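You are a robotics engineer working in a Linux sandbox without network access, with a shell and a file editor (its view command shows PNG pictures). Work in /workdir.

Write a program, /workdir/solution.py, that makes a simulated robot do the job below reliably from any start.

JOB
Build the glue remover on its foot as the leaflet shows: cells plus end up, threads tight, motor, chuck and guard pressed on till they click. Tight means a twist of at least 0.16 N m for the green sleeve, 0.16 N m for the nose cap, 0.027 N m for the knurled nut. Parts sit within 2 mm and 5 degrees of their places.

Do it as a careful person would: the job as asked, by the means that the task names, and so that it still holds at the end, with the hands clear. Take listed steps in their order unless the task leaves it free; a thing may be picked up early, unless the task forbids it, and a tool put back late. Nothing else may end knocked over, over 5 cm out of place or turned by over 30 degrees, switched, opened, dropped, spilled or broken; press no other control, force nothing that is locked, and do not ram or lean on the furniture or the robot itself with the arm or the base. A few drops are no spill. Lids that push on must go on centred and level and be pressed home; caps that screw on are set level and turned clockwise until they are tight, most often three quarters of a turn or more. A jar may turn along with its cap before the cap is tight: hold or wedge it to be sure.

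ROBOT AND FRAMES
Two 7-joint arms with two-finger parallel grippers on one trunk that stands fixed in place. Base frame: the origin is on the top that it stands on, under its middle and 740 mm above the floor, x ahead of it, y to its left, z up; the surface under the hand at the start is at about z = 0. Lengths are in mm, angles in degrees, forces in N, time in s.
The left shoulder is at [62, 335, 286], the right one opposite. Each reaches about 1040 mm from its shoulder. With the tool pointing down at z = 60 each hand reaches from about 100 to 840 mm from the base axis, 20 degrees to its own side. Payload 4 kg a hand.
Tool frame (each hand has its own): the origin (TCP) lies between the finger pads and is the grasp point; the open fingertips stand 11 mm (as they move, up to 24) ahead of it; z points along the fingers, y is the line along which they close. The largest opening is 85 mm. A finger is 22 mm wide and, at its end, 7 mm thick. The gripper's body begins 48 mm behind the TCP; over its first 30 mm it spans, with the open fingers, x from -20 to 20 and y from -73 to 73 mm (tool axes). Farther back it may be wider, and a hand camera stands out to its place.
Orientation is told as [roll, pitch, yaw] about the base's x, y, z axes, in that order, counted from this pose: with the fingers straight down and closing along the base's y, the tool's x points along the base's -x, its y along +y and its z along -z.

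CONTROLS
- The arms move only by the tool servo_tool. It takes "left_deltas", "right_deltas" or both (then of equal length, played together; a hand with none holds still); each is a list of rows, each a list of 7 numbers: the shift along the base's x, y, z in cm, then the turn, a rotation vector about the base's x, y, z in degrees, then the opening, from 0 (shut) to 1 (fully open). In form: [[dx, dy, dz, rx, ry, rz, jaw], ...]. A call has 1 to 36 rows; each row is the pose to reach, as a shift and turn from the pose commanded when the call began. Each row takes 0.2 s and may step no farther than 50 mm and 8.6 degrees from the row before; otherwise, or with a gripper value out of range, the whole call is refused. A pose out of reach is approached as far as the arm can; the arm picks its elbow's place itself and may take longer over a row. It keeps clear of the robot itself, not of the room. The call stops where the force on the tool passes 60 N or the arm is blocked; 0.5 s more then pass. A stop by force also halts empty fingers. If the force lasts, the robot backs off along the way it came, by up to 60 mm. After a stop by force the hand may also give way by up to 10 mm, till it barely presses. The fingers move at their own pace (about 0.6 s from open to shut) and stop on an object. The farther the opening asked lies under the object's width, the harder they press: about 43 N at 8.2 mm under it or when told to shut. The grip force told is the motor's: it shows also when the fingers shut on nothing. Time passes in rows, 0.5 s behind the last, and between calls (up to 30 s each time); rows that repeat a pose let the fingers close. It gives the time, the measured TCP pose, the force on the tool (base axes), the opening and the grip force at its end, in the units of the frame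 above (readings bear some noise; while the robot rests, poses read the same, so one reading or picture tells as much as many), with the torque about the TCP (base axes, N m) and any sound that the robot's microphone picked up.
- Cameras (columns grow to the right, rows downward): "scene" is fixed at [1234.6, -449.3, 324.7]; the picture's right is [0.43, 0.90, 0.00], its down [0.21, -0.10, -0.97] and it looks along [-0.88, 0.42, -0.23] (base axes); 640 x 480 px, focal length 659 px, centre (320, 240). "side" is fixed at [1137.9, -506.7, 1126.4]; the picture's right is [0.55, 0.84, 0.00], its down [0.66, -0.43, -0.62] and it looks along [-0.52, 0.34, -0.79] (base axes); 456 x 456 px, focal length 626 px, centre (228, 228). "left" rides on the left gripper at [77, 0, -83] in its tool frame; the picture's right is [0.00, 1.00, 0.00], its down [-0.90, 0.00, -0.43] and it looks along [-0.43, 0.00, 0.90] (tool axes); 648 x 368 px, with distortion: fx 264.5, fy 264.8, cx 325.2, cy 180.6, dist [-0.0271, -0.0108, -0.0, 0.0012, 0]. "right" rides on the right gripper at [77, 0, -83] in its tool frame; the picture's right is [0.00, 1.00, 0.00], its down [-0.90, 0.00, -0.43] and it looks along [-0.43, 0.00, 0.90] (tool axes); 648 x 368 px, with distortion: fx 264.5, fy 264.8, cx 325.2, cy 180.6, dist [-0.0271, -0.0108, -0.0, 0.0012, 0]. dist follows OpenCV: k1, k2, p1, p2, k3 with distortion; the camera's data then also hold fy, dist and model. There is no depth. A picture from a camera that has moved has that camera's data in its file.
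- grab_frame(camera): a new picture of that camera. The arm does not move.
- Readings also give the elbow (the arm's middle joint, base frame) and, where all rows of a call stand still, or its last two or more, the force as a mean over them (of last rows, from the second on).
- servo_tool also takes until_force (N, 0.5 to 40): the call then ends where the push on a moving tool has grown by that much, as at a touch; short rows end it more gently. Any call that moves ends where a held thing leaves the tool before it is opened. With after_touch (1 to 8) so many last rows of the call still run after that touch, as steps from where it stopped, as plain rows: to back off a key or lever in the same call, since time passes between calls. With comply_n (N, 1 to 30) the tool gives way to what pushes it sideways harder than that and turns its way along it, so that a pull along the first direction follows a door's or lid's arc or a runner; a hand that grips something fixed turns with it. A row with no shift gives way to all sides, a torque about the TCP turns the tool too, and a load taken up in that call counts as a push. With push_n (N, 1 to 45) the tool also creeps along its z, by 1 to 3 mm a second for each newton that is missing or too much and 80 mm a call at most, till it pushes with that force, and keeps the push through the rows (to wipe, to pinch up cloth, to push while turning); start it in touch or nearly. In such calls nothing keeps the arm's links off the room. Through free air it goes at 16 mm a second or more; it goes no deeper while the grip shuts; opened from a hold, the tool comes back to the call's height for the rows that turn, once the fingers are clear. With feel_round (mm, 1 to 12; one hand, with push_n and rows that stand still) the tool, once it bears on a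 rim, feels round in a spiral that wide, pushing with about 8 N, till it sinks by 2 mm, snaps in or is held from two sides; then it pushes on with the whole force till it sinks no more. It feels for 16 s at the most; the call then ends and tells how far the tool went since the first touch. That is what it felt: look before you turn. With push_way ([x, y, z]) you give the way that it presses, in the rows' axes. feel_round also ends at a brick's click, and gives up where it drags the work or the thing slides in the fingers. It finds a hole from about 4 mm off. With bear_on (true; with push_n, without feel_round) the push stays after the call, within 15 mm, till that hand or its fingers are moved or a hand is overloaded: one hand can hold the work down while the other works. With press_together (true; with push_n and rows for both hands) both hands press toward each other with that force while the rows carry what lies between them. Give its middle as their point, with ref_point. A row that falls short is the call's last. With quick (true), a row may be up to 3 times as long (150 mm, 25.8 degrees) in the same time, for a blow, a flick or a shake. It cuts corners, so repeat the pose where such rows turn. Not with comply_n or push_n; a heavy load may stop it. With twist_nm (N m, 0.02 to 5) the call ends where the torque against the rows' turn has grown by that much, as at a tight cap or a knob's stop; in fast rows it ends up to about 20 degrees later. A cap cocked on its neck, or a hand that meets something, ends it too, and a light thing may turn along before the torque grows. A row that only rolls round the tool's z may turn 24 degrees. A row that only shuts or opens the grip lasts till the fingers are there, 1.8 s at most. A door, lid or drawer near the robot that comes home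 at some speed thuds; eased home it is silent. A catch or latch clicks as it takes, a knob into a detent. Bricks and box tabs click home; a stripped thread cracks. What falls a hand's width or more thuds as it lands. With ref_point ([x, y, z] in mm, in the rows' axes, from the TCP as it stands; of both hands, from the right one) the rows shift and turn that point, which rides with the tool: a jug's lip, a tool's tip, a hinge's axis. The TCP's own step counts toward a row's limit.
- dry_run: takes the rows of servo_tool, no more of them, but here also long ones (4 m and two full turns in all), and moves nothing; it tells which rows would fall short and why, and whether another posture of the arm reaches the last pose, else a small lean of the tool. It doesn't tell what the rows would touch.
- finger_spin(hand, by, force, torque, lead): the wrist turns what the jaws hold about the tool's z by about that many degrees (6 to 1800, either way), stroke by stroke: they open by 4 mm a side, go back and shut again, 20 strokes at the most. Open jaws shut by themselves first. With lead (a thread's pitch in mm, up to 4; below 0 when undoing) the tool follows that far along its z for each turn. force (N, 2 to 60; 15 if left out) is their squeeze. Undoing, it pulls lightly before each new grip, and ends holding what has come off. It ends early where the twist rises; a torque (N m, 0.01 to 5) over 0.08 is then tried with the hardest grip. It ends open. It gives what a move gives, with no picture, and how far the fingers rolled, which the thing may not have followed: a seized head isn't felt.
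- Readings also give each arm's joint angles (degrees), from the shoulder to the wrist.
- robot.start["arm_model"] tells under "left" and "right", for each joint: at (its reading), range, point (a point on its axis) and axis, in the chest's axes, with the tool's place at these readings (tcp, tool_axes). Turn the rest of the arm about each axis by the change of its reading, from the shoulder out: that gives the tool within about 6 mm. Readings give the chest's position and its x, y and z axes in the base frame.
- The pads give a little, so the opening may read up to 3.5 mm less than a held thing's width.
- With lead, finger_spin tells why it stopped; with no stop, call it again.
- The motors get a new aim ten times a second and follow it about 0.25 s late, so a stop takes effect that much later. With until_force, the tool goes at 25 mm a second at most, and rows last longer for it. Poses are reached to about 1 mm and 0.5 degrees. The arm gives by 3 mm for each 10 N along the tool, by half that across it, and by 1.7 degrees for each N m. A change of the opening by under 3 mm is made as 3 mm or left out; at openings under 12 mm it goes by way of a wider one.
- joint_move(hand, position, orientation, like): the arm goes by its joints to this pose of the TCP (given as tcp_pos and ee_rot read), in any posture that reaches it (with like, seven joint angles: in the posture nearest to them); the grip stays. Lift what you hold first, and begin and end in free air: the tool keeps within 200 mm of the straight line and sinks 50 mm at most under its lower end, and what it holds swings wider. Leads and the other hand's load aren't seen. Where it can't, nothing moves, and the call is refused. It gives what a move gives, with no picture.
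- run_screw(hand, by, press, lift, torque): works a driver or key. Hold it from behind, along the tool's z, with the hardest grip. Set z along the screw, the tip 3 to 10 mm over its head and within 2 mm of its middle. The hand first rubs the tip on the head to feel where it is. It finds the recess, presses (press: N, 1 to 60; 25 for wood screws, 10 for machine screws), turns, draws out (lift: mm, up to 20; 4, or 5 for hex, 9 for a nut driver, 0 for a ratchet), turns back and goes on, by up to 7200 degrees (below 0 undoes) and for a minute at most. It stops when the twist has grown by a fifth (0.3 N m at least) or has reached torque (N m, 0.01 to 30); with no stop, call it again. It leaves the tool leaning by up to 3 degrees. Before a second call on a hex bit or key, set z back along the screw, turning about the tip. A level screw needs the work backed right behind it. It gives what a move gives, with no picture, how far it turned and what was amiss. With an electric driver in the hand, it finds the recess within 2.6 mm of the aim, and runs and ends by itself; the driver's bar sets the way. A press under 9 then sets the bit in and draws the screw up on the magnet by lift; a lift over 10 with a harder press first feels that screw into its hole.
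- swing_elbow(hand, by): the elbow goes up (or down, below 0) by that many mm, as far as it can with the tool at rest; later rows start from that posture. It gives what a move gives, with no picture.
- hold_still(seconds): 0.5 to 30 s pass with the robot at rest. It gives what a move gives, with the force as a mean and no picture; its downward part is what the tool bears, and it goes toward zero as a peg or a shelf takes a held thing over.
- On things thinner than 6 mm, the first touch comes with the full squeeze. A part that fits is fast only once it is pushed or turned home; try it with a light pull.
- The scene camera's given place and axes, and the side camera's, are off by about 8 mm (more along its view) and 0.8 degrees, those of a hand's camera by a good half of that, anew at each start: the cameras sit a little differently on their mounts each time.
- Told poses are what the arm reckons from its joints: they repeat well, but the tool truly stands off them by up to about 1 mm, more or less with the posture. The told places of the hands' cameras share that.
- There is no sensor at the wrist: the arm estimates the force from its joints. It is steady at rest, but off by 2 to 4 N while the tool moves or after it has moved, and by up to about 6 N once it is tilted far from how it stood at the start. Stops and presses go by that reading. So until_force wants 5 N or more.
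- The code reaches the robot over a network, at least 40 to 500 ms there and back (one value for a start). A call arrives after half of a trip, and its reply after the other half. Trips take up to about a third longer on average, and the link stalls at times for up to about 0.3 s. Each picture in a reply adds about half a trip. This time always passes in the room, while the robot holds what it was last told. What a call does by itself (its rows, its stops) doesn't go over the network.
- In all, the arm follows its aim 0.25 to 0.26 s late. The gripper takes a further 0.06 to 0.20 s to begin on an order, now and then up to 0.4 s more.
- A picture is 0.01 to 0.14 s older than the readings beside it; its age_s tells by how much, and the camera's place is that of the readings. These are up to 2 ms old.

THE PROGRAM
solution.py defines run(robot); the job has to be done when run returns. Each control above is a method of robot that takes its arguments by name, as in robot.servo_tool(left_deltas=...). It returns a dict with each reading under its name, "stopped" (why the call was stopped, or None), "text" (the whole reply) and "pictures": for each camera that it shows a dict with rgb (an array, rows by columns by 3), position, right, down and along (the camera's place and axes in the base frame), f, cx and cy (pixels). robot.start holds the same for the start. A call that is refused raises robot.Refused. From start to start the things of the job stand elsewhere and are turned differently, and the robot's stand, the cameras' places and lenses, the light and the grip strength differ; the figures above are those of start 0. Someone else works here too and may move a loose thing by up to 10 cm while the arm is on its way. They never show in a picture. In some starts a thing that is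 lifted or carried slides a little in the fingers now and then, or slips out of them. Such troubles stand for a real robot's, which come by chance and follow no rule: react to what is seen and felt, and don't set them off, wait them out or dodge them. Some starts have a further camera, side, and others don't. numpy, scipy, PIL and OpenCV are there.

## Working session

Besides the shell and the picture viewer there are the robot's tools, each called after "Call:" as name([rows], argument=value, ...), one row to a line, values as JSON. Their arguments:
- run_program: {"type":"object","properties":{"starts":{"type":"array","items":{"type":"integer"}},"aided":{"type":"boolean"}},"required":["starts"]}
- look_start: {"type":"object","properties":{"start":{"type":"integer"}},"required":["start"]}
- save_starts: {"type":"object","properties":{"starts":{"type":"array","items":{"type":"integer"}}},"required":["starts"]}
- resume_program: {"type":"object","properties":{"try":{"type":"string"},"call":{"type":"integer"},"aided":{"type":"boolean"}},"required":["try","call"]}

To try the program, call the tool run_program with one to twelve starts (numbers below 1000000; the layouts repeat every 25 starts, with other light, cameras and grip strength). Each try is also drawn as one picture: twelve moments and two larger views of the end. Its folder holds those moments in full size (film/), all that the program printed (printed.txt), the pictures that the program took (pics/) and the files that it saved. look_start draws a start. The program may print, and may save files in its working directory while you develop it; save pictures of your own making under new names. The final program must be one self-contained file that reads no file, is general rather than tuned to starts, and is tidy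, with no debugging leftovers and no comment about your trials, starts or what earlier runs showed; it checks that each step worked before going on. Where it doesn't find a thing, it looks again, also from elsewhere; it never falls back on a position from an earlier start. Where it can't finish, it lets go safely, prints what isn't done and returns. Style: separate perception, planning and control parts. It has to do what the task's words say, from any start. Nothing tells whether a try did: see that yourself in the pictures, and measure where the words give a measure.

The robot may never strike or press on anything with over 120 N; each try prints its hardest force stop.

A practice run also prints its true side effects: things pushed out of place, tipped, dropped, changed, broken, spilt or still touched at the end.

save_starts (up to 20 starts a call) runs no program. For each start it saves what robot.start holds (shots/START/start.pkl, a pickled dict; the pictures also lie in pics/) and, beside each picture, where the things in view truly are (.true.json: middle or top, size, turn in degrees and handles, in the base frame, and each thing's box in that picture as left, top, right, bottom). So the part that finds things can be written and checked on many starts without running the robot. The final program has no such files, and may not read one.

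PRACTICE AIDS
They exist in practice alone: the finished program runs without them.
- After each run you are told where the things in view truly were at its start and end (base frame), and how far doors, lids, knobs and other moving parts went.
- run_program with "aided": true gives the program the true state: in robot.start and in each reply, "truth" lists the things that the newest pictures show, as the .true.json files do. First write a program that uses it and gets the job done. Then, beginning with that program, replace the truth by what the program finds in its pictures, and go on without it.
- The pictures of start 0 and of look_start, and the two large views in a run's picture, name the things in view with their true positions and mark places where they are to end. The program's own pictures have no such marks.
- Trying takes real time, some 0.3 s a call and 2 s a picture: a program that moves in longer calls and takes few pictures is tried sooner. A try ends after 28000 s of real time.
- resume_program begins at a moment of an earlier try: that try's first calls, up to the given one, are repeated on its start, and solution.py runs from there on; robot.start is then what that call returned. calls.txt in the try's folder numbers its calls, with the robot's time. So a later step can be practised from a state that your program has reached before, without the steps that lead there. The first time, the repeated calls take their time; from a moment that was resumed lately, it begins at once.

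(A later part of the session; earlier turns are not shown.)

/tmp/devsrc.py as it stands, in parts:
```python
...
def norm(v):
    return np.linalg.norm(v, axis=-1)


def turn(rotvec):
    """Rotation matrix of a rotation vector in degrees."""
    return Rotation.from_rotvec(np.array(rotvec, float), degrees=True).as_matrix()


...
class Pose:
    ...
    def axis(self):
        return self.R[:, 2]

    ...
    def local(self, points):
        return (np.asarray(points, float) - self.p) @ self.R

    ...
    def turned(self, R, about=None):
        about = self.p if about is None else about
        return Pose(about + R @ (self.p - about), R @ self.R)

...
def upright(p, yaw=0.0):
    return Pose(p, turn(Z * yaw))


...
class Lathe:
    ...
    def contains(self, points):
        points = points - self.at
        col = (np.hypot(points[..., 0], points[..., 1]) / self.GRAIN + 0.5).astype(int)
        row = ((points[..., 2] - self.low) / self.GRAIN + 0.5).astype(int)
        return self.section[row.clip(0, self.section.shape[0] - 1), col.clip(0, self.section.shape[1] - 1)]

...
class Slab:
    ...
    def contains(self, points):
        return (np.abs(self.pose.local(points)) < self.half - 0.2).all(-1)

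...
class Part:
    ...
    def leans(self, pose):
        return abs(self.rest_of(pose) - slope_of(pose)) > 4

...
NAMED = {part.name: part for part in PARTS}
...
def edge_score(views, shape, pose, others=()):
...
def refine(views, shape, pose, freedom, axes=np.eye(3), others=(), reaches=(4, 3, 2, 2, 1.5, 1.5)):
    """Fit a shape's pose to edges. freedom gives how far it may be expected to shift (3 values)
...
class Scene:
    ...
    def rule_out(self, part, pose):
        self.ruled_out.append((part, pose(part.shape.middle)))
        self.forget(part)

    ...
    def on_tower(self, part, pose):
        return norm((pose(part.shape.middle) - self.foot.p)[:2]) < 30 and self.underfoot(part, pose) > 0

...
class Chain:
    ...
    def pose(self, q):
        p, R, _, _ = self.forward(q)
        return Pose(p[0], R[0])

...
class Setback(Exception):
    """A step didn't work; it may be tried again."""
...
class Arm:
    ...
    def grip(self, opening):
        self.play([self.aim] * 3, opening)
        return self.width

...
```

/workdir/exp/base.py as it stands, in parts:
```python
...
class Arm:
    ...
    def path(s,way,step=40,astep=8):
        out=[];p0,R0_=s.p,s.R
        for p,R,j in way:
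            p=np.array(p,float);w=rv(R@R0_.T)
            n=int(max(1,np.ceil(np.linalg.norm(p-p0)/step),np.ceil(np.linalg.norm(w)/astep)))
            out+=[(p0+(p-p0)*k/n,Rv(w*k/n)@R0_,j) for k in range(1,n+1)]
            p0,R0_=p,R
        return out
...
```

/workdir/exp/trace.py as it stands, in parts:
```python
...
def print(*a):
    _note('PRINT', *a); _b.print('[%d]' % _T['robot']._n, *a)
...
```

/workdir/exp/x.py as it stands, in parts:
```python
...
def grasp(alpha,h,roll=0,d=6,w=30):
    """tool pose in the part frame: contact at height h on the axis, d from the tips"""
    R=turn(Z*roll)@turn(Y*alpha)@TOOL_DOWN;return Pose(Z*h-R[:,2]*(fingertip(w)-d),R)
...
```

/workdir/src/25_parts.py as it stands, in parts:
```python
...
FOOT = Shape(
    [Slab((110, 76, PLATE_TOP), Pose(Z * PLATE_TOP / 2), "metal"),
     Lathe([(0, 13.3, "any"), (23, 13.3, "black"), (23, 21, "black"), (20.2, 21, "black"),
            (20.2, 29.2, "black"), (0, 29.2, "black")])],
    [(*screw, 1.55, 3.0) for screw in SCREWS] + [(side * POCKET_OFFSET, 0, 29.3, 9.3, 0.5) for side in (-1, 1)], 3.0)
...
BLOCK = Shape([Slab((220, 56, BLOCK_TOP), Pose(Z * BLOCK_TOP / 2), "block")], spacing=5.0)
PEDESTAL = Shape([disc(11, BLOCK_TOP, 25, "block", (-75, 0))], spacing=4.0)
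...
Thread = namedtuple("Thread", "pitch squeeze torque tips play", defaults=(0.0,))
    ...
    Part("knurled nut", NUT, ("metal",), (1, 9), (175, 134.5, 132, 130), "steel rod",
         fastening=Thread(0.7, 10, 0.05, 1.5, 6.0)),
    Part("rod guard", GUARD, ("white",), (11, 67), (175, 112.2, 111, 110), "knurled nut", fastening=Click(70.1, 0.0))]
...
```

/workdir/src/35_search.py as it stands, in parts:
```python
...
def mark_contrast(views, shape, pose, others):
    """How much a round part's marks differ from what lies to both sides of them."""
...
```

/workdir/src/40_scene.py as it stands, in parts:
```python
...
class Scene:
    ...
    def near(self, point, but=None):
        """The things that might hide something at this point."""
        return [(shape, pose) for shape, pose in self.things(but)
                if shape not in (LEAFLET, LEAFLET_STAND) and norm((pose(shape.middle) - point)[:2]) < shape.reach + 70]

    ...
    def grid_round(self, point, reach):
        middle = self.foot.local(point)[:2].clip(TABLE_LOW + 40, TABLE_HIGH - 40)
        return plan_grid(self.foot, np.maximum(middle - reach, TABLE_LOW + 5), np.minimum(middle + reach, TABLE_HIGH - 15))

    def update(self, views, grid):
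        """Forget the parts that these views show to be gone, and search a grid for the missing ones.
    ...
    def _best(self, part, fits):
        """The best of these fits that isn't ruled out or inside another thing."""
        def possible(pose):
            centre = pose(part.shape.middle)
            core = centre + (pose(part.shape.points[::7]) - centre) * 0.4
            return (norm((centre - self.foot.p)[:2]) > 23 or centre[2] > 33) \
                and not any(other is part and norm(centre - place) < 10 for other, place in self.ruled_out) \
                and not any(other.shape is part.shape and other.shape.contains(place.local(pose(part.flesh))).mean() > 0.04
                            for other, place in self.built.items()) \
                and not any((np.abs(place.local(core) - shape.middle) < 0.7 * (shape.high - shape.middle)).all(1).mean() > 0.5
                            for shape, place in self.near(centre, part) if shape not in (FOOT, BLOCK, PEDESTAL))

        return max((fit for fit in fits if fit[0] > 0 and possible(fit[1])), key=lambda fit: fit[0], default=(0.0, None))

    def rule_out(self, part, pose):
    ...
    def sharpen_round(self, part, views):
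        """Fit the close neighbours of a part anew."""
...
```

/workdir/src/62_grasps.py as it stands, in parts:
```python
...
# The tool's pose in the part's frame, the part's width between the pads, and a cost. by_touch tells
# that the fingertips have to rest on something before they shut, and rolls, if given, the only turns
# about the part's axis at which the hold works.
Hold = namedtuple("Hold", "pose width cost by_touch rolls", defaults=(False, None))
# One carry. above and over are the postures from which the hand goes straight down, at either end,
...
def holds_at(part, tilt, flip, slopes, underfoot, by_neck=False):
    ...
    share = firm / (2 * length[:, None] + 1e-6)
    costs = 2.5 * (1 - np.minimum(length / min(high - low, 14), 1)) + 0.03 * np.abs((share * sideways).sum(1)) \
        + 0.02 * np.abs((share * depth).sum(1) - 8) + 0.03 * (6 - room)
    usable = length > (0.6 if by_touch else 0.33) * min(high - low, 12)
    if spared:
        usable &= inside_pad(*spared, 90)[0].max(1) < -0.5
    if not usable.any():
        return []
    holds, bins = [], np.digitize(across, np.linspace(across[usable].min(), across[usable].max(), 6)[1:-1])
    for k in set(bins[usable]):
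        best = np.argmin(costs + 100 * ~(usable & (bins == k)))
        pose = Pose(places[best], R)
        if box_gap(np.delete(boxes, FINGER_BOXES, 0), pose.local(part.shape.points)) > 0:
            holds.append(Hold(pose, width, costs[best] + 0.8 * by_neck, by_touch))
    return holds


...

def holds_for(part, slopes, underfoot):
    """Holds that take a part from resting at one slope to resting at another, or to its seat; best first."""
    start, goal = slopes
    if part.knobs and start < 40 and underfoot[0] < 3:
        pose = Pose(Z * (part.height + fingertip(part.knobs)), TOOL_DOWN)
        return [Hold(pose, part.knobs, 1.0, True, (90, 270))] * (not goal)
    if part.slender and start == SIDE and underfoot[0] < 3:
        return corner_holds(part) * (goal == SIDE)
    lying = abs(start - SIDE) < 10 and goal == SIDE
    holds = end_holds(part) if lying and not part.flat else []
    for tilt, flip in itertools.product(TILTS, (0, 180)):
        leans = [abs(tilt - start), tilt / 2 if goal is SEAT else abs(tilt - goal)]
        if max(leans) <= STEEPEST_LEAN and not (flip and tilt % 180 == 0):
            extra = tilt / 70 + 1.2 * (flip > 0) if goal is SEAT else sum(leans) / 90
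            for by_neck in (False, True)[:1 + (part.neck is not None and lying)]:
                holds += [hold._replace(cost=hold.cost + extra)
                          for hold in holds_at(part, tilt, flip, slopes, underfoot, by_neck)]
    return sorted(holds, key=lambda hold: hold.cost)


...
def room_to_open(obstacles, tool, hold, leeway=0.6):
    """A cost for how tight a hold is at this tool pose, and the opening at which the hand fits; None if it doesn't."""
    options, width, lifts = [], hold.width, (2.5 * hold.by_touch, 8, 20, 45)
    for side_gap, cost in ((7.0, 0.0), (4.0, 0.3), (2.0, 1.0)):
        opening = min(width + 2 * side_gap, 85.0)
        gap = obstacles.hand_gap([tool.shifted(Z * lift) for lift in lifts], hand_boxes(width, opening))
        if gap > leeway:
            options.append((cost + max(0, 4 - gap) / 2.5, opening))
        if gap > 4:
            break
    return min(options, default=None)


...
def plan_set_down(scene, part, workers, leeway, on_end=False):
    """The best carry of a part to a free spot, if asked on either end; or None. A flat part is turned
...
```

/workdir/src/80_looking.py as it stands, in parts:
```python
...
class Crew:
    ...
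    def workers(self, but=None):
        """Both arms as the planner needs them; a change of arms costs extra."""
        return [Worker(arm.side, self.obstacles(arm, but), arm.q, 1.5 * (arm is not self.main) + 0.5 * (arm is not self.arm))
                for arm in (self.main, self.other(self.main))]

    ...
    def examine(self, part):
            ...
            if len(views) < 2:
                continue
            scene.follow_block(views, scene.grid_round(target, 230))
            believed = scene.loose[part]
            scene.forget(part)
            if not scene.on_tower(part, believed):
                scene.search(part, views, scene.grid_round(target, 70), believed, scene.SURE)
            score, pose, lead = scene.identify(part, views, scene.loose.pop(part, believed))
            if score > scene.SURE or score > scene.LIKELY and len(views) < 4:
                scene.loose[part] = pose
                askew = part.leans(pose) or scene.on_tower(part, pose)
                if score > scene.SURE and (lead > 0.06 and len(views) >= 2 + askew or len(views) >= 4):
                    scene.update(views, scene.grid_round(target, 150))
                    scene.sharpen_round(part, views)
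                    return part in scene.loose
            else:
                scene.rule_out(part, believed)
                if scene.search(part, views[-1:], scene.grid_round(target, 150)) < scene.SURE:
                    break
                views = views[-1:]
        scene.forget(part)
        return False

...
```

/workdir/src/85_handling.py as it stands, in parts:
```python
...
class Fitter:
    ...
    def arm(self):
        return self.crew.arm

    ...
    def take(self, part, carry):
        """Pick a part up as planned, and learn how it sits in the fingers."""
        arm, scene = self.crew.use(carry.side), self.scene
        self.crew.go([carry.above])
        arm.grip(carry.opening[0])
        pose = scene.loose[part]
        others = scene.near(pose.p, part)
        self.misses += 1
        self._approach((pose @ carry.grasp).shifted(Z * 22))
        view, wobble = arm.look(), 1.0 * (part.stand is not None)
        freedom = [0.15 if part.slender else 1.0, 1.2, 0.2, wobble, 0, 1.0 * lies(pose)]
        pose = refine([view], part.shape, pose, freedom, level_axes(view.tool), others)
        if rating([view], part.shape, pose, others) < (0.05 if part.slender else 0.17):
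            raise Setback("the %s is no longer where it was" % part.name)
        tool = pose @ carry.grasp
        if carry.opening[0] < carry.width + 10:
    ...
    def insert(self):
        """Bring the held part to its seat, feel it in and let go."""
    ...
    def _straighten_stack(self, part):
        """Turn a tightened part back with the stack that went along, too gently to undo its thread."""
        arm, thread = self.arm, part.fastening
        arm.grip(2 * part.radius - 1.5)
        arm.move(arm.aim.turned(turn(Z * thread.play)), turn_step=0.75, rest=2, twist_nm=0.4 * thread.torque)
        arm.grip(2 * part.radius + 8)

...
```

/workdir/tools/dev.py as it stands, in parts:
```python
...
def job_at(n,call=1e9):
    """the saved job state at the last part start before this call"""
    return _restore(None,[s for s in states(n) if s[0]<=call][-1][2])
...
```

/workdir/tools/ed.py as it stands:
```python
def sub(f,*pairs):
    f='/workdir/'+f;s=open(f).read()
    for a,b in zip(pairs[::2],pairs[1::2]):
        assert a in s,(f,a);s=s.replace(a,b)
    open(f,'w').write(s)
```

```bash
cd /workdir && cat src/35_search.py && cat /tmp/a.py | head -60 && cat tools/dev.py
```

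```text
# ======================================================================================
# Perception: searching the table for things
# ======================================================================================

GRAIN = 2.0


def plan_grid(frame, low, high):
    """A grid of points on the table, between two corners given in a frame."""
    x, y = np.meshgrid(*(np.arange(a, b, GRAIN) for a, b in zip(low, high)))
    return frame(np.dstack([x, y, 0 * x]))


def plan_evidence(views, masks, colours, points):
    """How much the pictures show these colours at each point of a grid."""
    got, total = np.zeros(points.shape[:2], np.float32), 1e-2
    for view, mask in zip(views, masks):
        pixels, local = view.project(points), view.camera.local(points)
        weight = sample(mask, pixels) * (local[..., 2] > 0.5 * norm(local)) * (view.focal[0] / norm(local)) ** 2
        got += weight * sample(np.max([view.likeness(colour) for colour in colours], 0), pixels)
        total = total + weight
    return got / total


def footprint(points):
    """A filter that answers to a patch in the form of these points, with nothing round it."""
    half = int(norm(points[:, :2]).max() / GRAIN) + 6
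    fine = np.zeros((8 * half + 4, 8 * half + 4), np.uint8)
    for x, y in np.round(points[:, :2] * 4 / GRAIN + 4 * half + 1.5).astype(int):
        fine[y, x] = 1
    gap = int(np.clip(half, 9, 31)) // 2 * 2 + 1
    fine = cv2.morphologyEx(fine, cv2.MORPH_CLOSE, np.ones((gap, gap), np.uint8))
    ring = cv2.dilate(fine, cv2.getStructuringElement(cv2.MORPH_ELLIPSE, (33, 33))) - fine
    return cv2.resize((fine / fine.sum() - 0.8 * ring / ring.sum()).astype(np.float32) * 16, None, fx=0.25, fy=0.25,
                      interpolation=cv2.INTER_AREA)


def patches(layers, grid, yaws, count):
    """The likeliest places and yaws of a thing. Each layer is a plan of evidence and the points that it should show."""
    answers = np.array([sum(cv2.filter2D(evidence, -1, footprint(points @ turn(Z * yaw).T),
                                         borderType=cv2.BORDER_REPLICATE) for evidence, points in layers) for yaw in yaws])
    best, found = answers.max(0), []
    for _ in range(count):
        row, col = np.unravel_index(best.argmax(), best.shape)
        if best[row, col] < 0.12:
            break
        found.append((grid[row, col], heading(grid[0, 1] - grid[0, 0]) + yaws[answers[:, row, col].argmax()]))
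        cv2.circle(best, (int(col), int(row)), int(norm(layers[0][1][:, :2]).max() / GRAIN) + 3, 0, -1)
    return found


def best_views(views, shape, pose, others=(), count=3):
    """The views that show most of a thing, and largest."""
    points = pose(shape.points[::max(1, len(shape.points) // 40)])
    shown = np.array([unhidden(view, points, others).mean() for view in views])
    worth = shown ** 2 * [view.scale(pose.p) for view in views]
    return [views[k] for k in np.argsort(-worth)[:count] if shown[k] > 0.4 and worth[k] > 0.4 * worth.max()]


def rating(views, shape, pose, others=()):
    """How well the pictures agree with a thing at this pose, from 0 to 1."""
    return max(edge_score(views, shape, pose, others), 0.0) * colour_score(views, shape, pose, others) ** 0.5


def settle(views, shape, pose, freedom, others=()):
    """Fit a guessed pose to the views that show it best. Gives its rating and the pose."""
    views = best_views(views, shape, pose, others)
    pose = refine(views, shape, pose, freedom, others=others, reaches=(5, 3.5, 2.5, 2, 1.5))
    return rating(views, shape, pose, others), pose


def search_foot(view, grid):
    """The foot's rating and pose, but for a half turn."""
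    mask = view.uncovered([])
    layers = [(plan_evidence([view], [mask], ("metal", "black"), grid + Z * PLATE_TOP), FOOT.points),
              (plan_evidence([view], [mask], ("black",), grid + Z * 24), FOOT.points[FOOT.points[:, 2] > 20])]
    fits = [settle([view], FOOT, upright(p, yaw), [12, 12, 0, 0, 0, 5])
            for p, yaw in patches(layers, grid, np.arange(0, 180, 6), 4)]
    return max(fits, key=lambda fit: fit[0], default=(0.0, None))


def fit_foot_freely(view, expected, others):
    """The foot's rating and pose in a close picture from a camera whose place is still unsure."""
    guesses = [expected] + [seek([view], FOOT, expected.shifted(view.camera.axis * depth), 16, (0,), others, view.camera.R, 17)
                            for depth in range(-16, 17, 8)]
    _, found = search_foot(view, plan_grid(expected, (-150, -150), (150, 150)))
    if found is not None:
        found = upright(found.p, expected.yaw + wrap(found.yaw - expected.yaw, 180))
        guesses += [found.shifted(unit(found.p - view.camera.p) * depth) for depth in range(-24, 25, 8)]
    return max((settle([view], FOOT, guess, [8, 8, 8, 1, 1, 3], others) for guess in guesses), key=lambda fit: fit[0])


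def facing_mat(views, foot):
    """The foot's pose turned so that its y points across the wide part of the mat."""
    def mat_behind(frame):
        grid = plan_grid(frame, (-400, 125), (400, 200))
        return plan_evidence(views, [view.uncovered([]) for view in views], ("mat",), grid).mean()

    return max((foot, foot.turned(turn(Z * 180))), key=mat_behind)


def search_leaflet(views, foot):
    """The leaflet's rating and pose, from the line where it meets the mat behind the foot."""
    grid = plan_grid(foot, (-480, 40), (480, 400))
    mat = plan_evidence(views, [view.uncovered([]) for view in views], ("mat",), grid)
    paper = plan_evidence(views, [view.uncovered([]) for view in views], ("white", "metal"), grid + Z * 10)
    along, across = np.meshgrid(np.arange(-130, 131) * GRAIN, np.arange(-80, 81) * GRAIN)
    best = []
    for yaw in range(-30, 31, 2):
        x, y, _ = np.moveaxis(np.dstack([along, across, 0 * along]) @ turn(Z * yaw), -1, 0)
        front, face = (np.abs(x) < 210) & (y < 0) & (y > -25), (np.abs(x) < 210) & (y > 4) & (y < 30)
        answer = sum(cv2.filter2D(plan, -1, (strip / strip.sum()).astype(np.float32), borderType=cv2.BORDER_CONSTANT)
                     for plan, strip in ((mat, front), (paper, face)))
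        at = np.unravel_index(answer.argmax(), answer.shape)
        best.append((answer[at], upright(grid[at], foot.yaw + yaw) @ Pose(-Y * LEAFLET.low[1])))
    answer, pose = max(best, key=lambda found: found[0])
    return answer / 2, refine(views, LEAFLET, pose, [25, 8, 0, 0, 0, 2], foot.R, reaches=(14, 10, 7, 5))


def screw_pixels(view, foot, others):
    """The dark sockets of the foot's screws in a picture, as (index, pixel)."""
    grey, found = np.log(view.rgb.mean(2) + 10), []
    for index, screw in enumerate(foot(SCREWS)):
        if unhidden(view, screw + 6 * np.array([X, Y, -X, -Y]), others).all():
            size, guess = view.scale(screw), view.project(screw)
            dip = cv2.GaussianBlur(grey, (0, 0), 1.7 * size) - cv2.GaussianBlur(grey, (0, 0), 0.9 * size)
            offsets = np.dstack(np.meshgrid(*[np.linspace(-2.5, 2.5, 101) * size] * 2))
            depth = cv2.remap(dip, (guess + offsets).astype(np.float32), None, cv2.INTER_CUBIC)
            if depth.max() > 0.04:
                weight = np.maximum(depth - 0.7 * depth.max(), 0)
                found.append((index, guess + (offsets * weight[..., None]).sum((0, 1)) / weight.sum()))
    return found


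def solve_mount(sightings, foot):
    """How a hand's camera sits off its told place, and the foot's pose, from sightings of the screws
    as (view, index, pixel). Also gives the typical miss in pixels."""
    def unpack(x):
        return Pose(x[:3], turn(x[3:6])), upright(np.r_[foot.p[:2], MAT_TOP] + x[6:9], foot.yaw + x[9])

    def misses(x):
        mount, place = unpack(x)
        return np.concatenate([view.project(place(SCREWS[index]), view.told @ mount) - pixel
                               for view, index, pixel in sightings])

    expected = np.array([6, 6, 6, 0.5, 0.5, 0.5, 30, 30, 0.15, 5])
    x = np.zeros(10)
    for width in (3.0, 0.6):
        x = least_squares(lambda x: np.r_[misses(x), 0.4 * x / expected], x, loss="soft_l1", f_scale=width).x
    return *unpack(x), float(np.median(np.abs(misses(x))))


def mark_contrast(views, shape, pose, others):
    """How much a round part's marks differ from what lies to both sides of them."""
    contrast, turns = 0.0, turns_about(Z, np.array([-17, -13, -3, 0, 3, 13, 17]))
    for view, (x, y, z, _, _, facing) in itertools.product(views, shape.marks):
        eye, points = pose.local(view.camera.p), turns @ [x, y, z]
        if (eye[2] - z) * facing > 0 and not shape.hides(points[3:4], eye)[0] and unhidden(view, pose(points[3:4]), others)[0]:
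            level = np.log(sample(view.rgb, view.project(pose(points))[None])[0] + 10)
            mark = level[2:5].mean(0)
            contrast += np.sqrt(max((mark - level[:2].mean(0)) @ (mark - level[5:].mean(0)), 0))
    return contrast / len(views)


def turned_to_marks(views, shape, pose, others=(), turns=range(-90, 90, 6), needed_lead=0.0):
    """Find the turn about its axis at which a round part's holes or pins fit the pictures."""
    def score(option):
        return edge_score(views, shape, option, others) + 0.1 * mark_contrast(views, shape, option, others)

    best = max((pose @ upright((0, 0, 0), yaw) for yaw in turns), key=score)
    if score(best) < score(pose) + needed_lead:
        return pose
    return refine(views, shape, best, [1, 1, 0, 0, 0, 3], pose.R, others, (1.5, 1.5, 1.5))


def fit_resting(views, part, pose, others=(), span=0.0, wobble=0.0):
    """Fit a part that rests on a top, where it may lean by wobble. Gives its rating and pose."""
    shape, lying = part.shape, abs(pose.axis[2]) < 0.97
    views = best_views(views, shape, pose, others)
    if span:
        pose = seek(views, shape, pose, span, (-18, -9, 0, 9, 18) if lying else (0,), others)
    score, pose = settle(views, shape, pose, [6, 6, 0, wobble, wobble, 10 * lying], others)
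    if part.keyed and score > 0.1 and not lying:
        pose = turned_to_marks(views, shape, pose, others)
    return loose_rating(views, shape, pose, others), pose


def fit_leaning(views, part, pose, others):
    """Fit a part at any slope and height. Gives its rating and pose."""
    views = best_views(views, part.shape, pose, others)
    pose = refine(views, part.plain, pose, [5, 5, 5, 12, 12, 0], pose.R, others, (7, 5, 4, 3))
    if part.keyed and edge_score(views, part.plain, pose, others) > 0.2:
        pose = turned_to_marks(views, part.shape, pose, others)
    pose = refine(views, part.shape, pose, [3, 3, 3, 8, 8, 3 * part.keyed], pose.R, others, (3, 2.5, 2, 1.5))
    return loose_rating(views, part.shape, pose, others), pose


def loose_rating(views, shape, pose, others):
    """The rating of a thing with bare ground round it. What looks like the rod must also end like it."""
    score = rating(views, shape, pose, others)
    if shape is ROD and lies(pose):
        score -= 0.8 * max(rating(views, shape, pose @ Pose(Z * shift), others) for shift in (-50, 50))
    return score * (0.3 + 0.7 * surround_score(views, shape, pose, others))


def plus_end_lead(views, pose, others=()):
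    """From -1 to 1: how clearly a cell's bright plus end is the one that its axis points to."""
    angle = np.radians(np.arange(0, 360, 30))
    rings = np.vstack([r * np.c_[np.cos(angle), np.sin(angle), 0 * angle] for r in (2.0, 4.0, 5.5)])
    got, total = 0.0, 0.3
    for view, (end, height) in itertools.product(views, ((1, 34.3), (-1, 0.0))):
        points = pose(rings + Z * height)
        weight = max(end * pose.axis @ unit(view.camera.p - points[0]) - 0.3, 0) * unhidden(view, points, others) / len(rings)
        brightness = sample(tints_of(view.rgb) - view.mat, view.project(points)[None])[0, :, 2]
        got += end * weight.sum() * np.clip((brightness.mean() + 0.75) / 0.3, -1, 1)
        total += weight.sum()
    return got / total


def level_axes(tool):
    """Upright axes whose y is nearest to the line along which the fingers close."""
    closing = unit(tool.R[:, 1] * [1, 1, 0])
    return np.array([np.cross(closing, Z), closing, Z]).T


def fit_gripped(view, part, pose, others):
    """The pose in the tool frame of a part that the fingers have just shut on where it rested."""
    closing = view.tool.R[:, 1]
    crosswise = abs(pose.axis @ closing) < 0.7
    if crosswise:
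        pose = pose.turned(swing(pose.axis, pose.axis - closing * (pose.axis @ closing)), pose(part.shape.middle))
    pose = pose.shifted(-closing * view.tool.local(pose(Z * part.height / 2))[1])
    freedom = [0.05 if part.slender else 1.0, 0.3, 0.3, 0.2, 0.3, 1.0 if part.keyed else 0.3]
    return view.tool.inv() @ refine([view], part.shape, pose, freedom, level_axes(view.tool), others, (4, 3, 2, 1.5, 1.5))


def fit_held(view, part, held):
    """The pose in the tool frame of a carried part, which may have slid or turned between the pads."""
    shape, axes, expected = part.shape, view.tool.R[:, [2, 0, 1]], view.tool @ held
    best, needed = expected, edge_score([view], shape, expected) + 0.1
    for start in (expected, seek([view], shape, expected, 9, range(-20, 21, 5), axes=axes, steps=19)):
        pose = refine([view], shape, start, [2, 2, 0.2, 0.2, 0.2, 4], axes)
        score = edge_score([view], shape, pose)
        if score > needed + 0.15 and not part.slender:
            best, needed = pose, score - 0.15
    if part.keyed:
        best = turned_to_marks([view], shape, best, (), range(-30, 31, 3), 0.04)
    return view.tool.inv() @ best
exec(open('/workdir/tools/dev.py').read())
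for call in (76,740):
    job=job_at('53_115',call);S=job.scene;part=NAMED['knurled nut'];st=S.loose[part];print(call,st,st.axis,S.foot, S.foot.local(st.p))
    W=job.crew.workers(part);things=W[0].obstacles
    for h in holds_for(part,(SIDE,SIDE),(0,0))[:60]:
        tool=st@upright((0,0,0),upper_side(st))@h.pose
        if h.width>13: print(round(h.cost,2),h.pose,h.pose.axis.round(2),[round(things.hand_gap([tool.shifted(Z*l) for l in (0,8,20,45)],hand_boxes(h.width,h.width+2*g)),1) for g in (7,4,2)])
import sys,time;sys.path.insert(0,'/workdir/tools')
from rl import *
import build
open('/tmp/devsrc.py','w').write(build.source())
exec(compile(build.source(),'/tmp/devsrc.py','exec'))
M0=Pose([0.52,5.79,4.9],turn([-0.21,0.13,-0.13]))
def tool_of(o,h): return Pose(o[h+'_tcp_pos'],Rotation.from_euler('xyz',o[h+'_ee_rot'],degrees=True).as_matrix()@TOOL_DOWN)
def views_of(n,h='right',mount=M0):
    V=[];last=None
    for k,name,kw,o,dt in load(n):
        if h+'_tcp_pos' in o: last=o
        if k and h in o['pictures']:
            v=View(o['pictures'][h],mount,tool_of(last,h),last[h+'_grip_width']);v.call=k;v.truth=o.get('truth');V.append(v)
    return V
def draw(v,items,centre=None,half=None,px=380,gam=.75,label='',others=()):
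    if centre is None: centre=items[0][1](items[0][0].middle)
    half=half or items[0][0].reach*1.25
    c=v.project(np.array(centre,float));s=px/2/(half*v.scale(centre))
    A=np.array([[s,0,px/2-s*c[0]],[0,s,px/2-s*c[1]]])
    im=cv2.warpAffine(v.rgb,A,(px,px),flags=cv2.INTER_CUBIC);im=(255*(im.clip(0,255)/255)**gam).astype(np.uint8)[...,::-1].copy()
    for sh,po in items:
        _,u,n,w=outline_in(v,sh,po,others)
        for a in u@A[:,:2].T+A[:,2]: cv2.circle(im,(int(a[0]*16),int(a[1]*16)),14,(0,0,255),-1,cv2.LINE_AA,4)
    cv2.putText(im,label,(3,14),0,.45,(0,255,255),1);return im
def save(ims,cols,f='/workdir/v/a.png'):
    ims=list(ims)
    while len(ims)%cols: ims.append(ims[0]*0)
    cv2.imwrite(f,np.vstack([np.hstack(ims[i:i+cols]) for i in range(0,len(ims),cols)]))
def lie(shape,c,yaw):
    R=turn(Z*yaw)@turn(Y*90);return Pose(np.array(c,float)-R@shape.middle,R)
SH={'purple cell':'CELL','contact bridge':'BRIDGE','round board':'BOARD','motor cup':'CUP','steel rod':'ROD','silver motor':'MOTOR','green sleeve':'SLEEVE','nose cap':'CAP','brass chuck':'CHUCK','knurled nut':'NUT','rod guard':'GUARD','parts block':'BLOCK'}
def true_pose(t):
    s=globals()[SH[t['name']]]
    if t['tilt']>45: return s,lie(s,t['centre'],t['yaw']-(90 if t['name']=='rod guard' else 0))
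    return s,upright([*t['centre'][:2],t['foot_top_z'][0]],t['yaw'])
def start_of(i):
    import pickle;return pickle.load(open(f'/workdir/shots/{i}/start.pkl','rb'))
def start_views(s):
    return {c:View(p,None,*((tool_of(s,c),85.) if c in('left','right') else ())) for c,p in s['pictures'].items()}
def all_views(n,mounts={}):
    """hand views of a run, with .call .truth .side"""
    L=load(n);s=L[0][3];V=[];last={h:s for h in('left','right')}
    mat={h:mat_tint(s['pictures'][h]['rgb']) for h in last};cam={h:tool_of(s,h).inv()@View(s['pictures'][h]).told for h in last}
    for k,name,kw,o,dt in L[1:]:
        for h in last:
            if h+'_tcp_pos' in o: last[h]=o
            if h in o['pictures']:
                v=View(o['pictures'][h],mounts.get(h),None,last[h][h+'_grip_width'],mat[h]);v.tool=v.told@cam[h].inv();v.call=k;v.truth=o.get('truth');v.side=h;V.append(v)
    return V
def data(n):
    import pickle
    tags,m,leaf=pickle.load(open(rundir(n)+'/meta.pkl','rb'));tags=dict(tags);V=all_views(n,{h:Pose(*m[h][:2]) for h in m})
    for v in V: v.tag=tags.get(v.call,'cal')
    return V,Pose(*next(m[h][2] for h in m if m[h][2])),Pose(*leaf)
DATA=['29_3','29_17']+['30_%d'%i for i in(0,2,5,6,7,9,12,13,15,18,20)]
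NM=dict(zip(['purple cell','purple cell','contact bridge','round board','motor cup','silver motor','green sleeve','nose cap','brass chuck','steel rod','knurled nut','rod guard'],PARTS))
def tpose(t):
    if t['name']=='parts block': return BLOCK,upright([*t['centre'][:2],0],t['yaw'])
    p=NM[t['name']];side=45<t['tilt']<135;z=t['centre'][2]-p.radius if side else t['foot_top_z'][0]
    z=0 if z<2 else PLATE_TOP if 12<z<15 else z
    return p.shape,p.resting(SIDE if side else UP if t['tilt']<90 else DOWN,[*t['centre'][:2],z],t['yaw']-90*(t['name']=='rod guard' and side))
def remount(n):
    import pickle,json,os
    f=rundir(n)+'/meta.pkl';tags,m,leaf=pickle.load(open(f,'rb'));V=[v for v in all_views(n) if v.call not in dict(tags)]
    for h in m:
        if not m[h][2]: continue
        F=Pose(*m[h][2]);S=[]
        for v in V:
            if v.side==h: v.camera=v.told@Pose(*m[h][:2]);r,q=settle([v],FOOT,F,[4,4,4,1,1,1]);S+=[(v,*e) for e in screw_pixels(v,q)]
        a,b,e=solve_mount(S,F);print(n,h,len(S),a,rotvec(a.R),b,round(e,2));m[h]=(a.p,a.R,(b.p,b.R))
    pickle.dump((tags,m,leaf),open(f,'wb'))
def scene_of(F,Lf):
    S=Scene.__new__(Scene);S.foot,S.leaflet,S.block,S.loose,S.built,S.ruled_out,S.last_seen=F,Lf,None,{},{},[],{};S.posts=[(POST,Pose(p)) for p in([0,0,0],[60,330,0],[60,-330,0])];return S
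exec(open('/workdir/exp/trace.py').read().split('def _pack')[1].join(['def _pack','']).split('_build_next =')[0])
def states(n):
    import pickle
    f=open(rundir(n)+'/states.pkl','rb');S=[]
    while True:
        try:S.append(pickle.load(f))
        except EOFError:return S
def job_at(n,call=1e9):
    """the saved job state at the last part start before this call"""
    return _restore(None,[s for s in states(n) if s[0]<=call][-1][2])
def run_views(n):
    A=job_at(n).crew.arms;V={}
    for k,name,kw,o,dt in load(n):
        for h,a in A.items():
            if h+'_grip_width' in o: a.width=o[h+'_grip_width']
            if name=='grab_frame' and h in o['pictures']: v=V[k]=a.view_of(o['pictures'][h]);v.call,v.truth,v.side=k,o.get('truth'),h
    return V
def truth(v,name): return [t for t in v.truth or [] if name in t['name']]
```

```bash
cd /workdir && cat > /tmp/e.py <<'EOF'
import sys;sys.path.insert(0,'/workdir/tools')
from ed import sub
sub('src/40_scene.py',
'''        """The best of these fits that isn't ruled out or inside another thing."""
        def possible(pose):
            centre = pose(part.shape.middle)
            core = centre + (pose(part.shape.points[::7]) - centre) * 0.4
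            return (norm((centre - self.foot.p)[:2]) > 23 or centre[2] > 33) \\
                and not any(other is part and norm(centre - place) < 10 for other, place in self.ruled_out) \\
                and not any(other.shape is part.shape and other.shape.contains(place.local(pose(part.flesh))).mean() > 0.04
                            for other, place in self.built.items()) \\
                and not any((np.abs(place.local(core) - shape.middle) < 0.7 * (shape.high - shape.middle)).all(1).mean() > 0.5
                            for shape, place in self.near(centre, part) if shape not in (FOOT, BLOCK, PEDESTAL))

        return max((fit for fit in fits if fit[0] > 0 and possible(fit[1])), key=lambda fit: fit[0], default=(0.0, None))
''',
'''        """The best of these fits that is possible."""
        return max((fit for fit in fits if fit[0] > 0 and self._possible(part, fit[1])), key=lambda fit: fit[0],
                   default=(0.0, None))

    def _possible(self, part, pose):
        """Whether a pose is neither ruled out nor inside another thing. Hollow parts may sit round built ones."""
        centre = pose(part.shape.middle)
        core = centre + (pose(part.shape.points[::7]) - centre) * 0.4

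        def within(shape, place):
            return (np.abs(place.local(core) - shape.middle) < 0.7 * (shape.high - shape.middle)).all(1).mean() > 0.5

        def cuts(shape, place):
            return shape.contains(place.local(pose(part.flesh))).mean() > (0.04 if shape is part.shape else 0.35)

        return (norm((centre - self.foot.p)[:2]) > 23 or centre[2] > 33) \\
            and not any(other is part and norm(centre - place) < 10 for other, place in self.ruled_out) \\
            and not any(within(other.shape, place) for other, place in self.loose.items() if other is not part) \\
            and not any(cuts(other.shape, place) for other, place in self.built.items() if other is not part)
''')
sub('src/85_handling.py',
'''turn_step=0.75, rest=2, twist_nm=0.4 * thread.torque)''','''turn_step=0.75, rest=2)''',
'''"""Turn a tightened part back with the stack that went along, too gently to undo its thread."""''',
'''"""Turn a tightened part back with the loose stack that went along, which gives way long before the thread."""''')
sub('src/25_parts.py','Thread(0.7, 10, 0.05, 1.5, 6.0)','Thread(0.7, 10, 0.05, 1.5, 7.0)')
sub('src/80_looking.py',
'''                    scene.update(views, scene.grid_round(target, 150))
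                    scene.sharpen_round(part, views)
                    return part in scene.loose
''',
'''                    scene.update(views, scene.grid_round(target, 150))
                    scene.loose[part] = pose
                    scene.sharpen_round(part, views)
                    return True
''')
EOF
python3 /tmp/e.py; OMP_NUM_THREADS=1 python3 /tmp/a.py | head -70
```

```text
76 (571.8, 74.5, 7.4) [ 0.31  0.95 -0.  ] (599.8, 35.4, 0.3) [ 28.03 -39.03   7.03]
0.19 (21.5, 0.0, 5.0) [-1.  0. -0.] [0.0, 0.0, 0.0]
0.19 (21.5, -0.0, 5.0) [-1.  0. -0.] [0.0, 0.0, 0.0]
0.25 (21.5, 0.0, 7.0) [-1.  0. -0.] [0.0, 0.0, 0.0]
0.25 (21.5, -0.0, 7.0) [-1.  0. -0.] [0.0, 0.0, 0.0]
0.27 (21.5, 0.0, 2.0) [-1.  0. -0.] [0.0, 0.0, 0.0]
0.27 (21.5, -0.0, 2.0) [-1.  0. -0.] [0.0, 0.0, 0.0]
0.54 (20.2, 0.0, 9.4) [-0.98  0.   -0.21] [0.0, 0.0, 0.0]
0.54 (20.2, -0.0, 9.4) [-0.98  0.   -0.21] [0.0, 0.0, 0.0]
0.59 (20.8, 0.0, 6.5) [-0.98  0.   -0.21] [0.0, 0.0, 0.0]
0.59 (20.8, -0.0, 6.5) [-0.98  0.   -0.21] [0.0, 0.0, 0.0]
0.6 (21.5, 0.0, 11.0) [-1.  0. -0.] [0.0, 0.0, 0.0]
0.6 (21.5, -0.0, 11.0) [-1.  0. -0.] [0.0, 0.0, 0.0]
0.63 (20.2, 0.0, 11.4) [-0.98  0.   -0.21] [0.0, 0.0, 0.0]
0.63 (20.2, -0.0, 11.4) [-0.98  0.   -0.21] [0.0, 0.0, 0.0]
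0.64 (20.4, 0.0, -0.3) [-0.97  0.    0.26] [0.0, 0.0, 0.0]
0.64 (20.4, -0.0, -0.3) [-0.97  0.    0.26] [0.0, 0.0, 0.0]
0.69 (20.7, 0.0, 2.7) [-0.97  0.    0.26] [0.0, 0.0, 0.0]
0.69 (20.7, -0.0, 2.7) [-0.97  0.    0.26] [0.0, 0.0, 0.0]
0.74 (21.5, -0.0, -2.0) [-1.  0. -0.] [0.0, 0.0, 0.0]
0.74 (21.5, 0.0, -2.0) [-1.  0. -0.] [0.0, 0.0, 0.0]
0.92 (20.6, 0.0, -2.4) [-0.97  0.    0.26] [0.0, 0.0, 0.0]
0.92 (20.6, -0.0, -2.4) [-0.97  0.    0.26] [0.0, 0.0, 0.0]
0.99 (21.7, -0.0, 2.6) [-0.98  0.   -0.21] [0.0, 0.0, 0.0]
0.99 (21.7, 0.0, 2.6) [-0.98  0.   -0.21] [0.0, 0.0, 0.0]
1.0 (20.8, -0.0, 8.2) [-0.91  0.   -0.41] [0.0, 0.0, 0.0]
1.0 (20.8, 0.0, 8.2) [-0.91  0.   -0.41] [0.0, 0.0, 0.0]
1.02 (20.9, 0.0, 0.6) [-0.91  0.    0.41] [0.0, 0.0, 0.0]
1.02 (20.9, -0.0, 0.6) [-0.91  0.    0.41] [0.0, 0.0, 0.0]
1.04 (20.9, 0.0, 1.6) [-0.91  0.    0.41] [0.0, 0.0, 0.0]
1.04 (20.9, -0.0, 1.6) [-0.91  0.    0.41] [0.0, 0.0, 0.0]
1.12 (20.1, 0.0, 15.5) [-0.98  0.   -0.21] [0.0, 0.0, 0.0]
1.12 (20.1, -0.0, 15.5) [-0.98  0.   -0.21] [0.0, 0.0, 0.0]
1.16 (20.8, -0.0, 7.1) [-0.91  0.   -0.41] [0.0, 0.0, 0.0]
1.16 (20.8, 0.0, 7.1) [-0.91  0.   -0.41] [0.0, 0.0, 0.0]
1.25 (20.7, 0.0, 11.4) [-0.91  0.   -0.41] [0.0, 0.0, 0.0]
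1.25 (20.7, -0.0, 11.4) [-0.91  0.   -0.41] [0.0, 0.0, 0.0]
1.25 (20.8, 0.0, -1.6) [-0.91  0.    0.41] [0.0, 0.0, 0.0]
1.25 (20.8, -0.0, -1.6) [-0.91  0.    0.41] [0.0, 0.0, 0.0]
1.29 (21.8, 0.0, 6.6) [-0.97  0.    0.26] [0.0, 0.0, 0.0]
1.29 (21.8, -0.0, 6.6) [-0.97  0.    0.26] [0.0, 0.0, 0.0]
1.42 (20.4, -0.0, 11.4) [-0.83  0.   -0.56] [0.0, 0.0, 0.0]
1.42 (20.4, 0.0, 11.4) [-0.83  0.   -0.56] [0.0, 0.0, 0.0]
1.44 (20.5, 0.0, -1.8) [-0.83  0.    0.56] [0.0, 0.0, 0.0]
1.44 (20.5, -0.0, -1.8) [-0.83  0.    0.56] [0.0, 0.0, 0.0]
1.47 (20.3, 0.0, -2.8) [-0.83  0.    0.56] [0.0, 0.0, 0.0]
1.47 (20.3, -0.0, -2.8) [-0.83  0.    0.56] [0.0, 0.0, 0.0]
1.54 (20.4, 0.0, -0.5) [-0.83  0.    0.56] [0.0, 0.0, 0.0]
1.54 (20.4, -0.0, -0.5) [-0.83  0.    0.56] [0.0, 0.0, 0.0]
1.59 (20.3, -0.0, -6.5) [-0.97  0.    0.26] [0.0, 0.0, 0.0]
1.59 (20.3, 0.0, -6.5) [-0.97  0.    0.26] [0.0, 0.0, 0.0]
1.63 (20.5, -0.0, 12.6) [-0.83  0.   -0.56] [0.0, 0.0, 0.0]
1.63 (20.5, 0.0, 12.6) [-0.83  0.   -0.56] [0.0, 0.0, 0.0]
1.67 (20.6, 0.0, 13.5) [-0.91  0.   -0.41] [0.0, 0.0, 0.0]
1.67 (20.6, -0.0, 13.5) [-0.91  0.   -0.41] [0.0, 0.0, 0.0]
1.71 (18.9, 0.0, -4.7) [-0.71  0.    0.71] [0.0, 0.0, 0.0]
1.76 (19.0, 0.0, 14.7) [-0.71  0.   -0.71] [0.0, 0.0, 0.0]
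1.78 (21.7, -0.0, 5.3) [-0.91  0.   -0.41] [0.0, 0.0, 0.0]
1.78 (21.7, 0.0, 5.3) [-0.91  0.   -0.41] [0.0, 0.0, 0.0]
1.82 (20.6, -0.0, 9.0) [-0.83  0.   -0.56] [0.0, 0.0, 0.0]
1.82 (20.6, 0.0, 9.0) [-0.83  0.   -0.56] [0.0, 0.0, 0.0]
740 (574.3, 74.2, 7.3) [ 0.09  1.   -0.  ] (601.8, 33.7, 0.3) [ 27.6  -40.46   7.05]
0.19 (21.5, 0.0, 5.0) [-1.  0. -0.] [0.0, 0.0, 0.0]
0.19 (21.5, -0.0, 5.0) [-1.  0. -0.] [0.0, 0.0, 0.0]
0.25 (21.5, 0.0, 7.0) [-1.  0. -0.] [0.0, 0.0, 0.0]
0.25 (21.5, -0.0, 7.0) [-1.  0. -0.] [0.0, 0.0, 0.0]
0.27 (21.5, 0.0, 2.0) [-1.  0. -0.] [0.0, 0.0, 0.0]
0.27 (21.5, -0.0, 2.0) [-1.  0. -0.] [0.0, 0.0, 0.0]
0.54 (20.2, 0.0, 9.4) [-0.98  0.   -0.21] [0.0, 0.0, 0.0]
0.54 (20.2, -0.0, 9.4) [-0.98  0.   -0.21] [0.0, 0.0, 0.0]
```

```bash
cd /workdir && cat > /tmp/e.py <<'EOF'
import sys;sys.path.insert(0,'/workdir/tools')
from ed import sub
sub('src/62_grasps.py',
'''# that the fingertips have to rest on something before they shut, and rolls, if given, the only turns
# about the part's axis at which the hold works.
Hold = namedtuple("Hold", "pose width cost by_touch rolls", defaults=(False, None))''',
'''# that the fingertips have to rest on something before they shut, and rolls, if given, the only turns
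# about the part's axis at which the hold works. A skewed hold needs the fingers farther open by slack.
Hold = namedtuple("Hold", "pose width cost by_touch rolls slack", defaults=(False, None, 0.0))''',
'''    holds, bins = [], np.digitize(across, np.linspace(across[usable].min(), across[usable].max(), 6)[1:-1])
''',
'''    first, last = across[usable].min(), across[usable].max()
    holds, bins = [], np.digitize(across, np.linspace(first + 0.5, last - 0.5, 6) if last > first + 1 else [last])
''',
'''def holds_for(part, slopes, underfoot):''',
'''def skewed(part, hold, angle):
    """A hold of a lying part, turned about the vertical. The fingers turn the part into line as they shut."""
    return hold._replace(pose=hold.pose.turned(turn(X * angle), Z * part.centre), cost=hold.cost + 2.0,
                         slack=part.height * abs(np.sin(np.radians(angle))))


def holds_for(part, slopes, underfoot):''',
'''    return sorted(holds, key=lambda hold: hold.cost)
''',
'''    if lying and not part.flat and part.height < 25:
        holds += [skewed(part, hold, angle) for hold in holds if hold.pose.axis[0] < -0.999 for angle in (-15, 15)]
    return sorted(holds, key=lambda hold: hold.cost)
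''',
'''        opening = min(width + 2 * side_gap, 85.0)''','''        opening = min(width + hold.slack + 2 * side_gap, 85.0)''')
sub('src/35_search.py',
'''def turned_to_marks(views, shape, pose, others=(), turns=range(-90, 90, 6), needed_lead=0.0):
    """Find the turn about its axis at which a round part's holes or pins fit the pictures."""
    def score(option):
        return edge_score(views, shape, option, others) + 0.1 * mark_contrast(views, shape, option, others)

    best = max((pose @ upright((0, 0, 0), yaw) for yaw in turns), key=score)
    if score(best) < score(pose) + needed_lead:
        return pose
    return refine(views, shape, best, [1, 1, 0, 0, 0, 3], pose.R, others, (1.5, 1.5, 1.5))
''',
'''def turned_to_marks(views, shape, pose, others=(), turns=range(-90, 90, 6), trusted=0):
    """Find the turn about its axis at which a round part's holes or pins fit the pictures. The given
    pose is kept unless one that is turned by more than the trusted angle fits clearly better."""
    def score(yaw):
        option = pose @ upright((0, 0, 0), yaw)
        return edge_score(views, shape, option, others) + 0.1 * mark_contrast(views, shape, option, others) \\
            + 0.04 * (abs(yaw) < trusted)

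    best = max(turns, key=score)
    if abs(best) < trusted:
        return pose
    return refine(views, shape, pose @ upright((0, 0, 0), best), [1, 1, 0, 0, 0, 3], pose.R, others, (1.5, 1.5, 1.5))
''',
'range(-30, 31, 3), 0.04)','range(-30, 31, 3), 8)')
sub('src/80_looking.py',
'''            if score > scene.SURE or score > scene.LIKELY and len(views) < 4:
                scene.loose[part] = pose
                askew = part.leans(pose) or scene.on_tower(part, pose)
                if score > scene.SURE and (lead > 0.06 and len(views) >= 2 + askew or len(views) >= 4):
''',
'''            if score > (scene.LIKELY if len(views) < 4 else scene.SURE - 0.05):
                scene.loose[part] = pose
                askew = part.leans(pose) or scene.on_tower(part, pose)
                if score > scene.SURE and lead > 0.06 and len(views) >= 2 + askew or len(views) >= 4:
''')
sub('src/85_handling.py',
'''            arm.grip(carry.opening[0])
            raise Setback("the fingers shut to''','''            arm.grip(carry.opening[0])
            if width < 1.0 and self.misses % 3 == 0:
                scene.rule_out(part, pose)
            raise Setback("the fingers shut to''')
EOF
python3 /tmp/e.py; cat > /tmp/a.py <<'EOF'
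exec(open('/workdir/tools/dev.py').read())
for call in (76,740):
    job=job_at('53_115',call);S=job.scene;part=NAMED['knurled nut'];st=S.loose[part];print(call,st,st.axis,S.foot, S.foot.local(st.p))
    W=job.crew.workers(part)
    for lee in (.6,2.1,3.6):
        t=time.time();c=plan_set_down(S,part,W,lee);print(lee,c and (round(c.cost,2),c.side,c.grasp,c.grasp.R.round(2).tolist(),c.opening,c.goal),round(time.time()-t,1))
EOF
OMP_NUM_THREADS=1 python3 /tmp/a.py
```

```text
76 (571.8, 74.5, 7.4) [ 0.31  0.95 -0.  ] (599.8, 35.4, 0.3) [ 28.03 -39.03   7.03]
0.6 (np.float64(4.97), 'left', (-21.5, 2.5, 14.7), [[0.0, -0.0, 1.0], [0.26, -0.97, -0.0], [0.97, 0.26, -0.0]], (np.float64(31.179946636719997), np.float64(31.179946636719997)), (390.2, 239.9, 7.3)) 5.2
2.1 (np.float64(4.97), 'left', (-21.5, 2.5, 14.7), [[0.0, -0.0, 1.0], [0.26, -0.97, -0.0], [0.97, 0.26, -0.0]], (np.float64(31.179946636719997), np.float64(31.179946636719997)), (390.2, 239.9, 7.3)) 5.0
3.6 (np.float64(5.2), 'left', (-21.5, 2.5, 14.7), [[0.0, -0.0, 1.0], [0.26, -0.97, -0.0], [0.97, 0.26, -0.0]], (np.float64(25.179946636719997), np.float64(31.179946636719997)), (390.2, 239.9, 7.3)) 5.1
740 (574.3, 74.2, 7.3) [ 0.09  1.   -0.  ] (601.8, 33.7, 0.3) [ 27.6  -40.46   7.05]
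0.6 (np.float64(6.92), 'left', (-16.9, 0.0, 22.4), [[-0.82, 0.0, 0.57], [0.0, 1.0, -0.0], [-0.57, -0.0, -0.82]], (np.float64(28.1), np.float64(28.1)), (206.5, -118.7, 7.3)) 11.6
2.1 None 21.8
3.6 None 21.8
```

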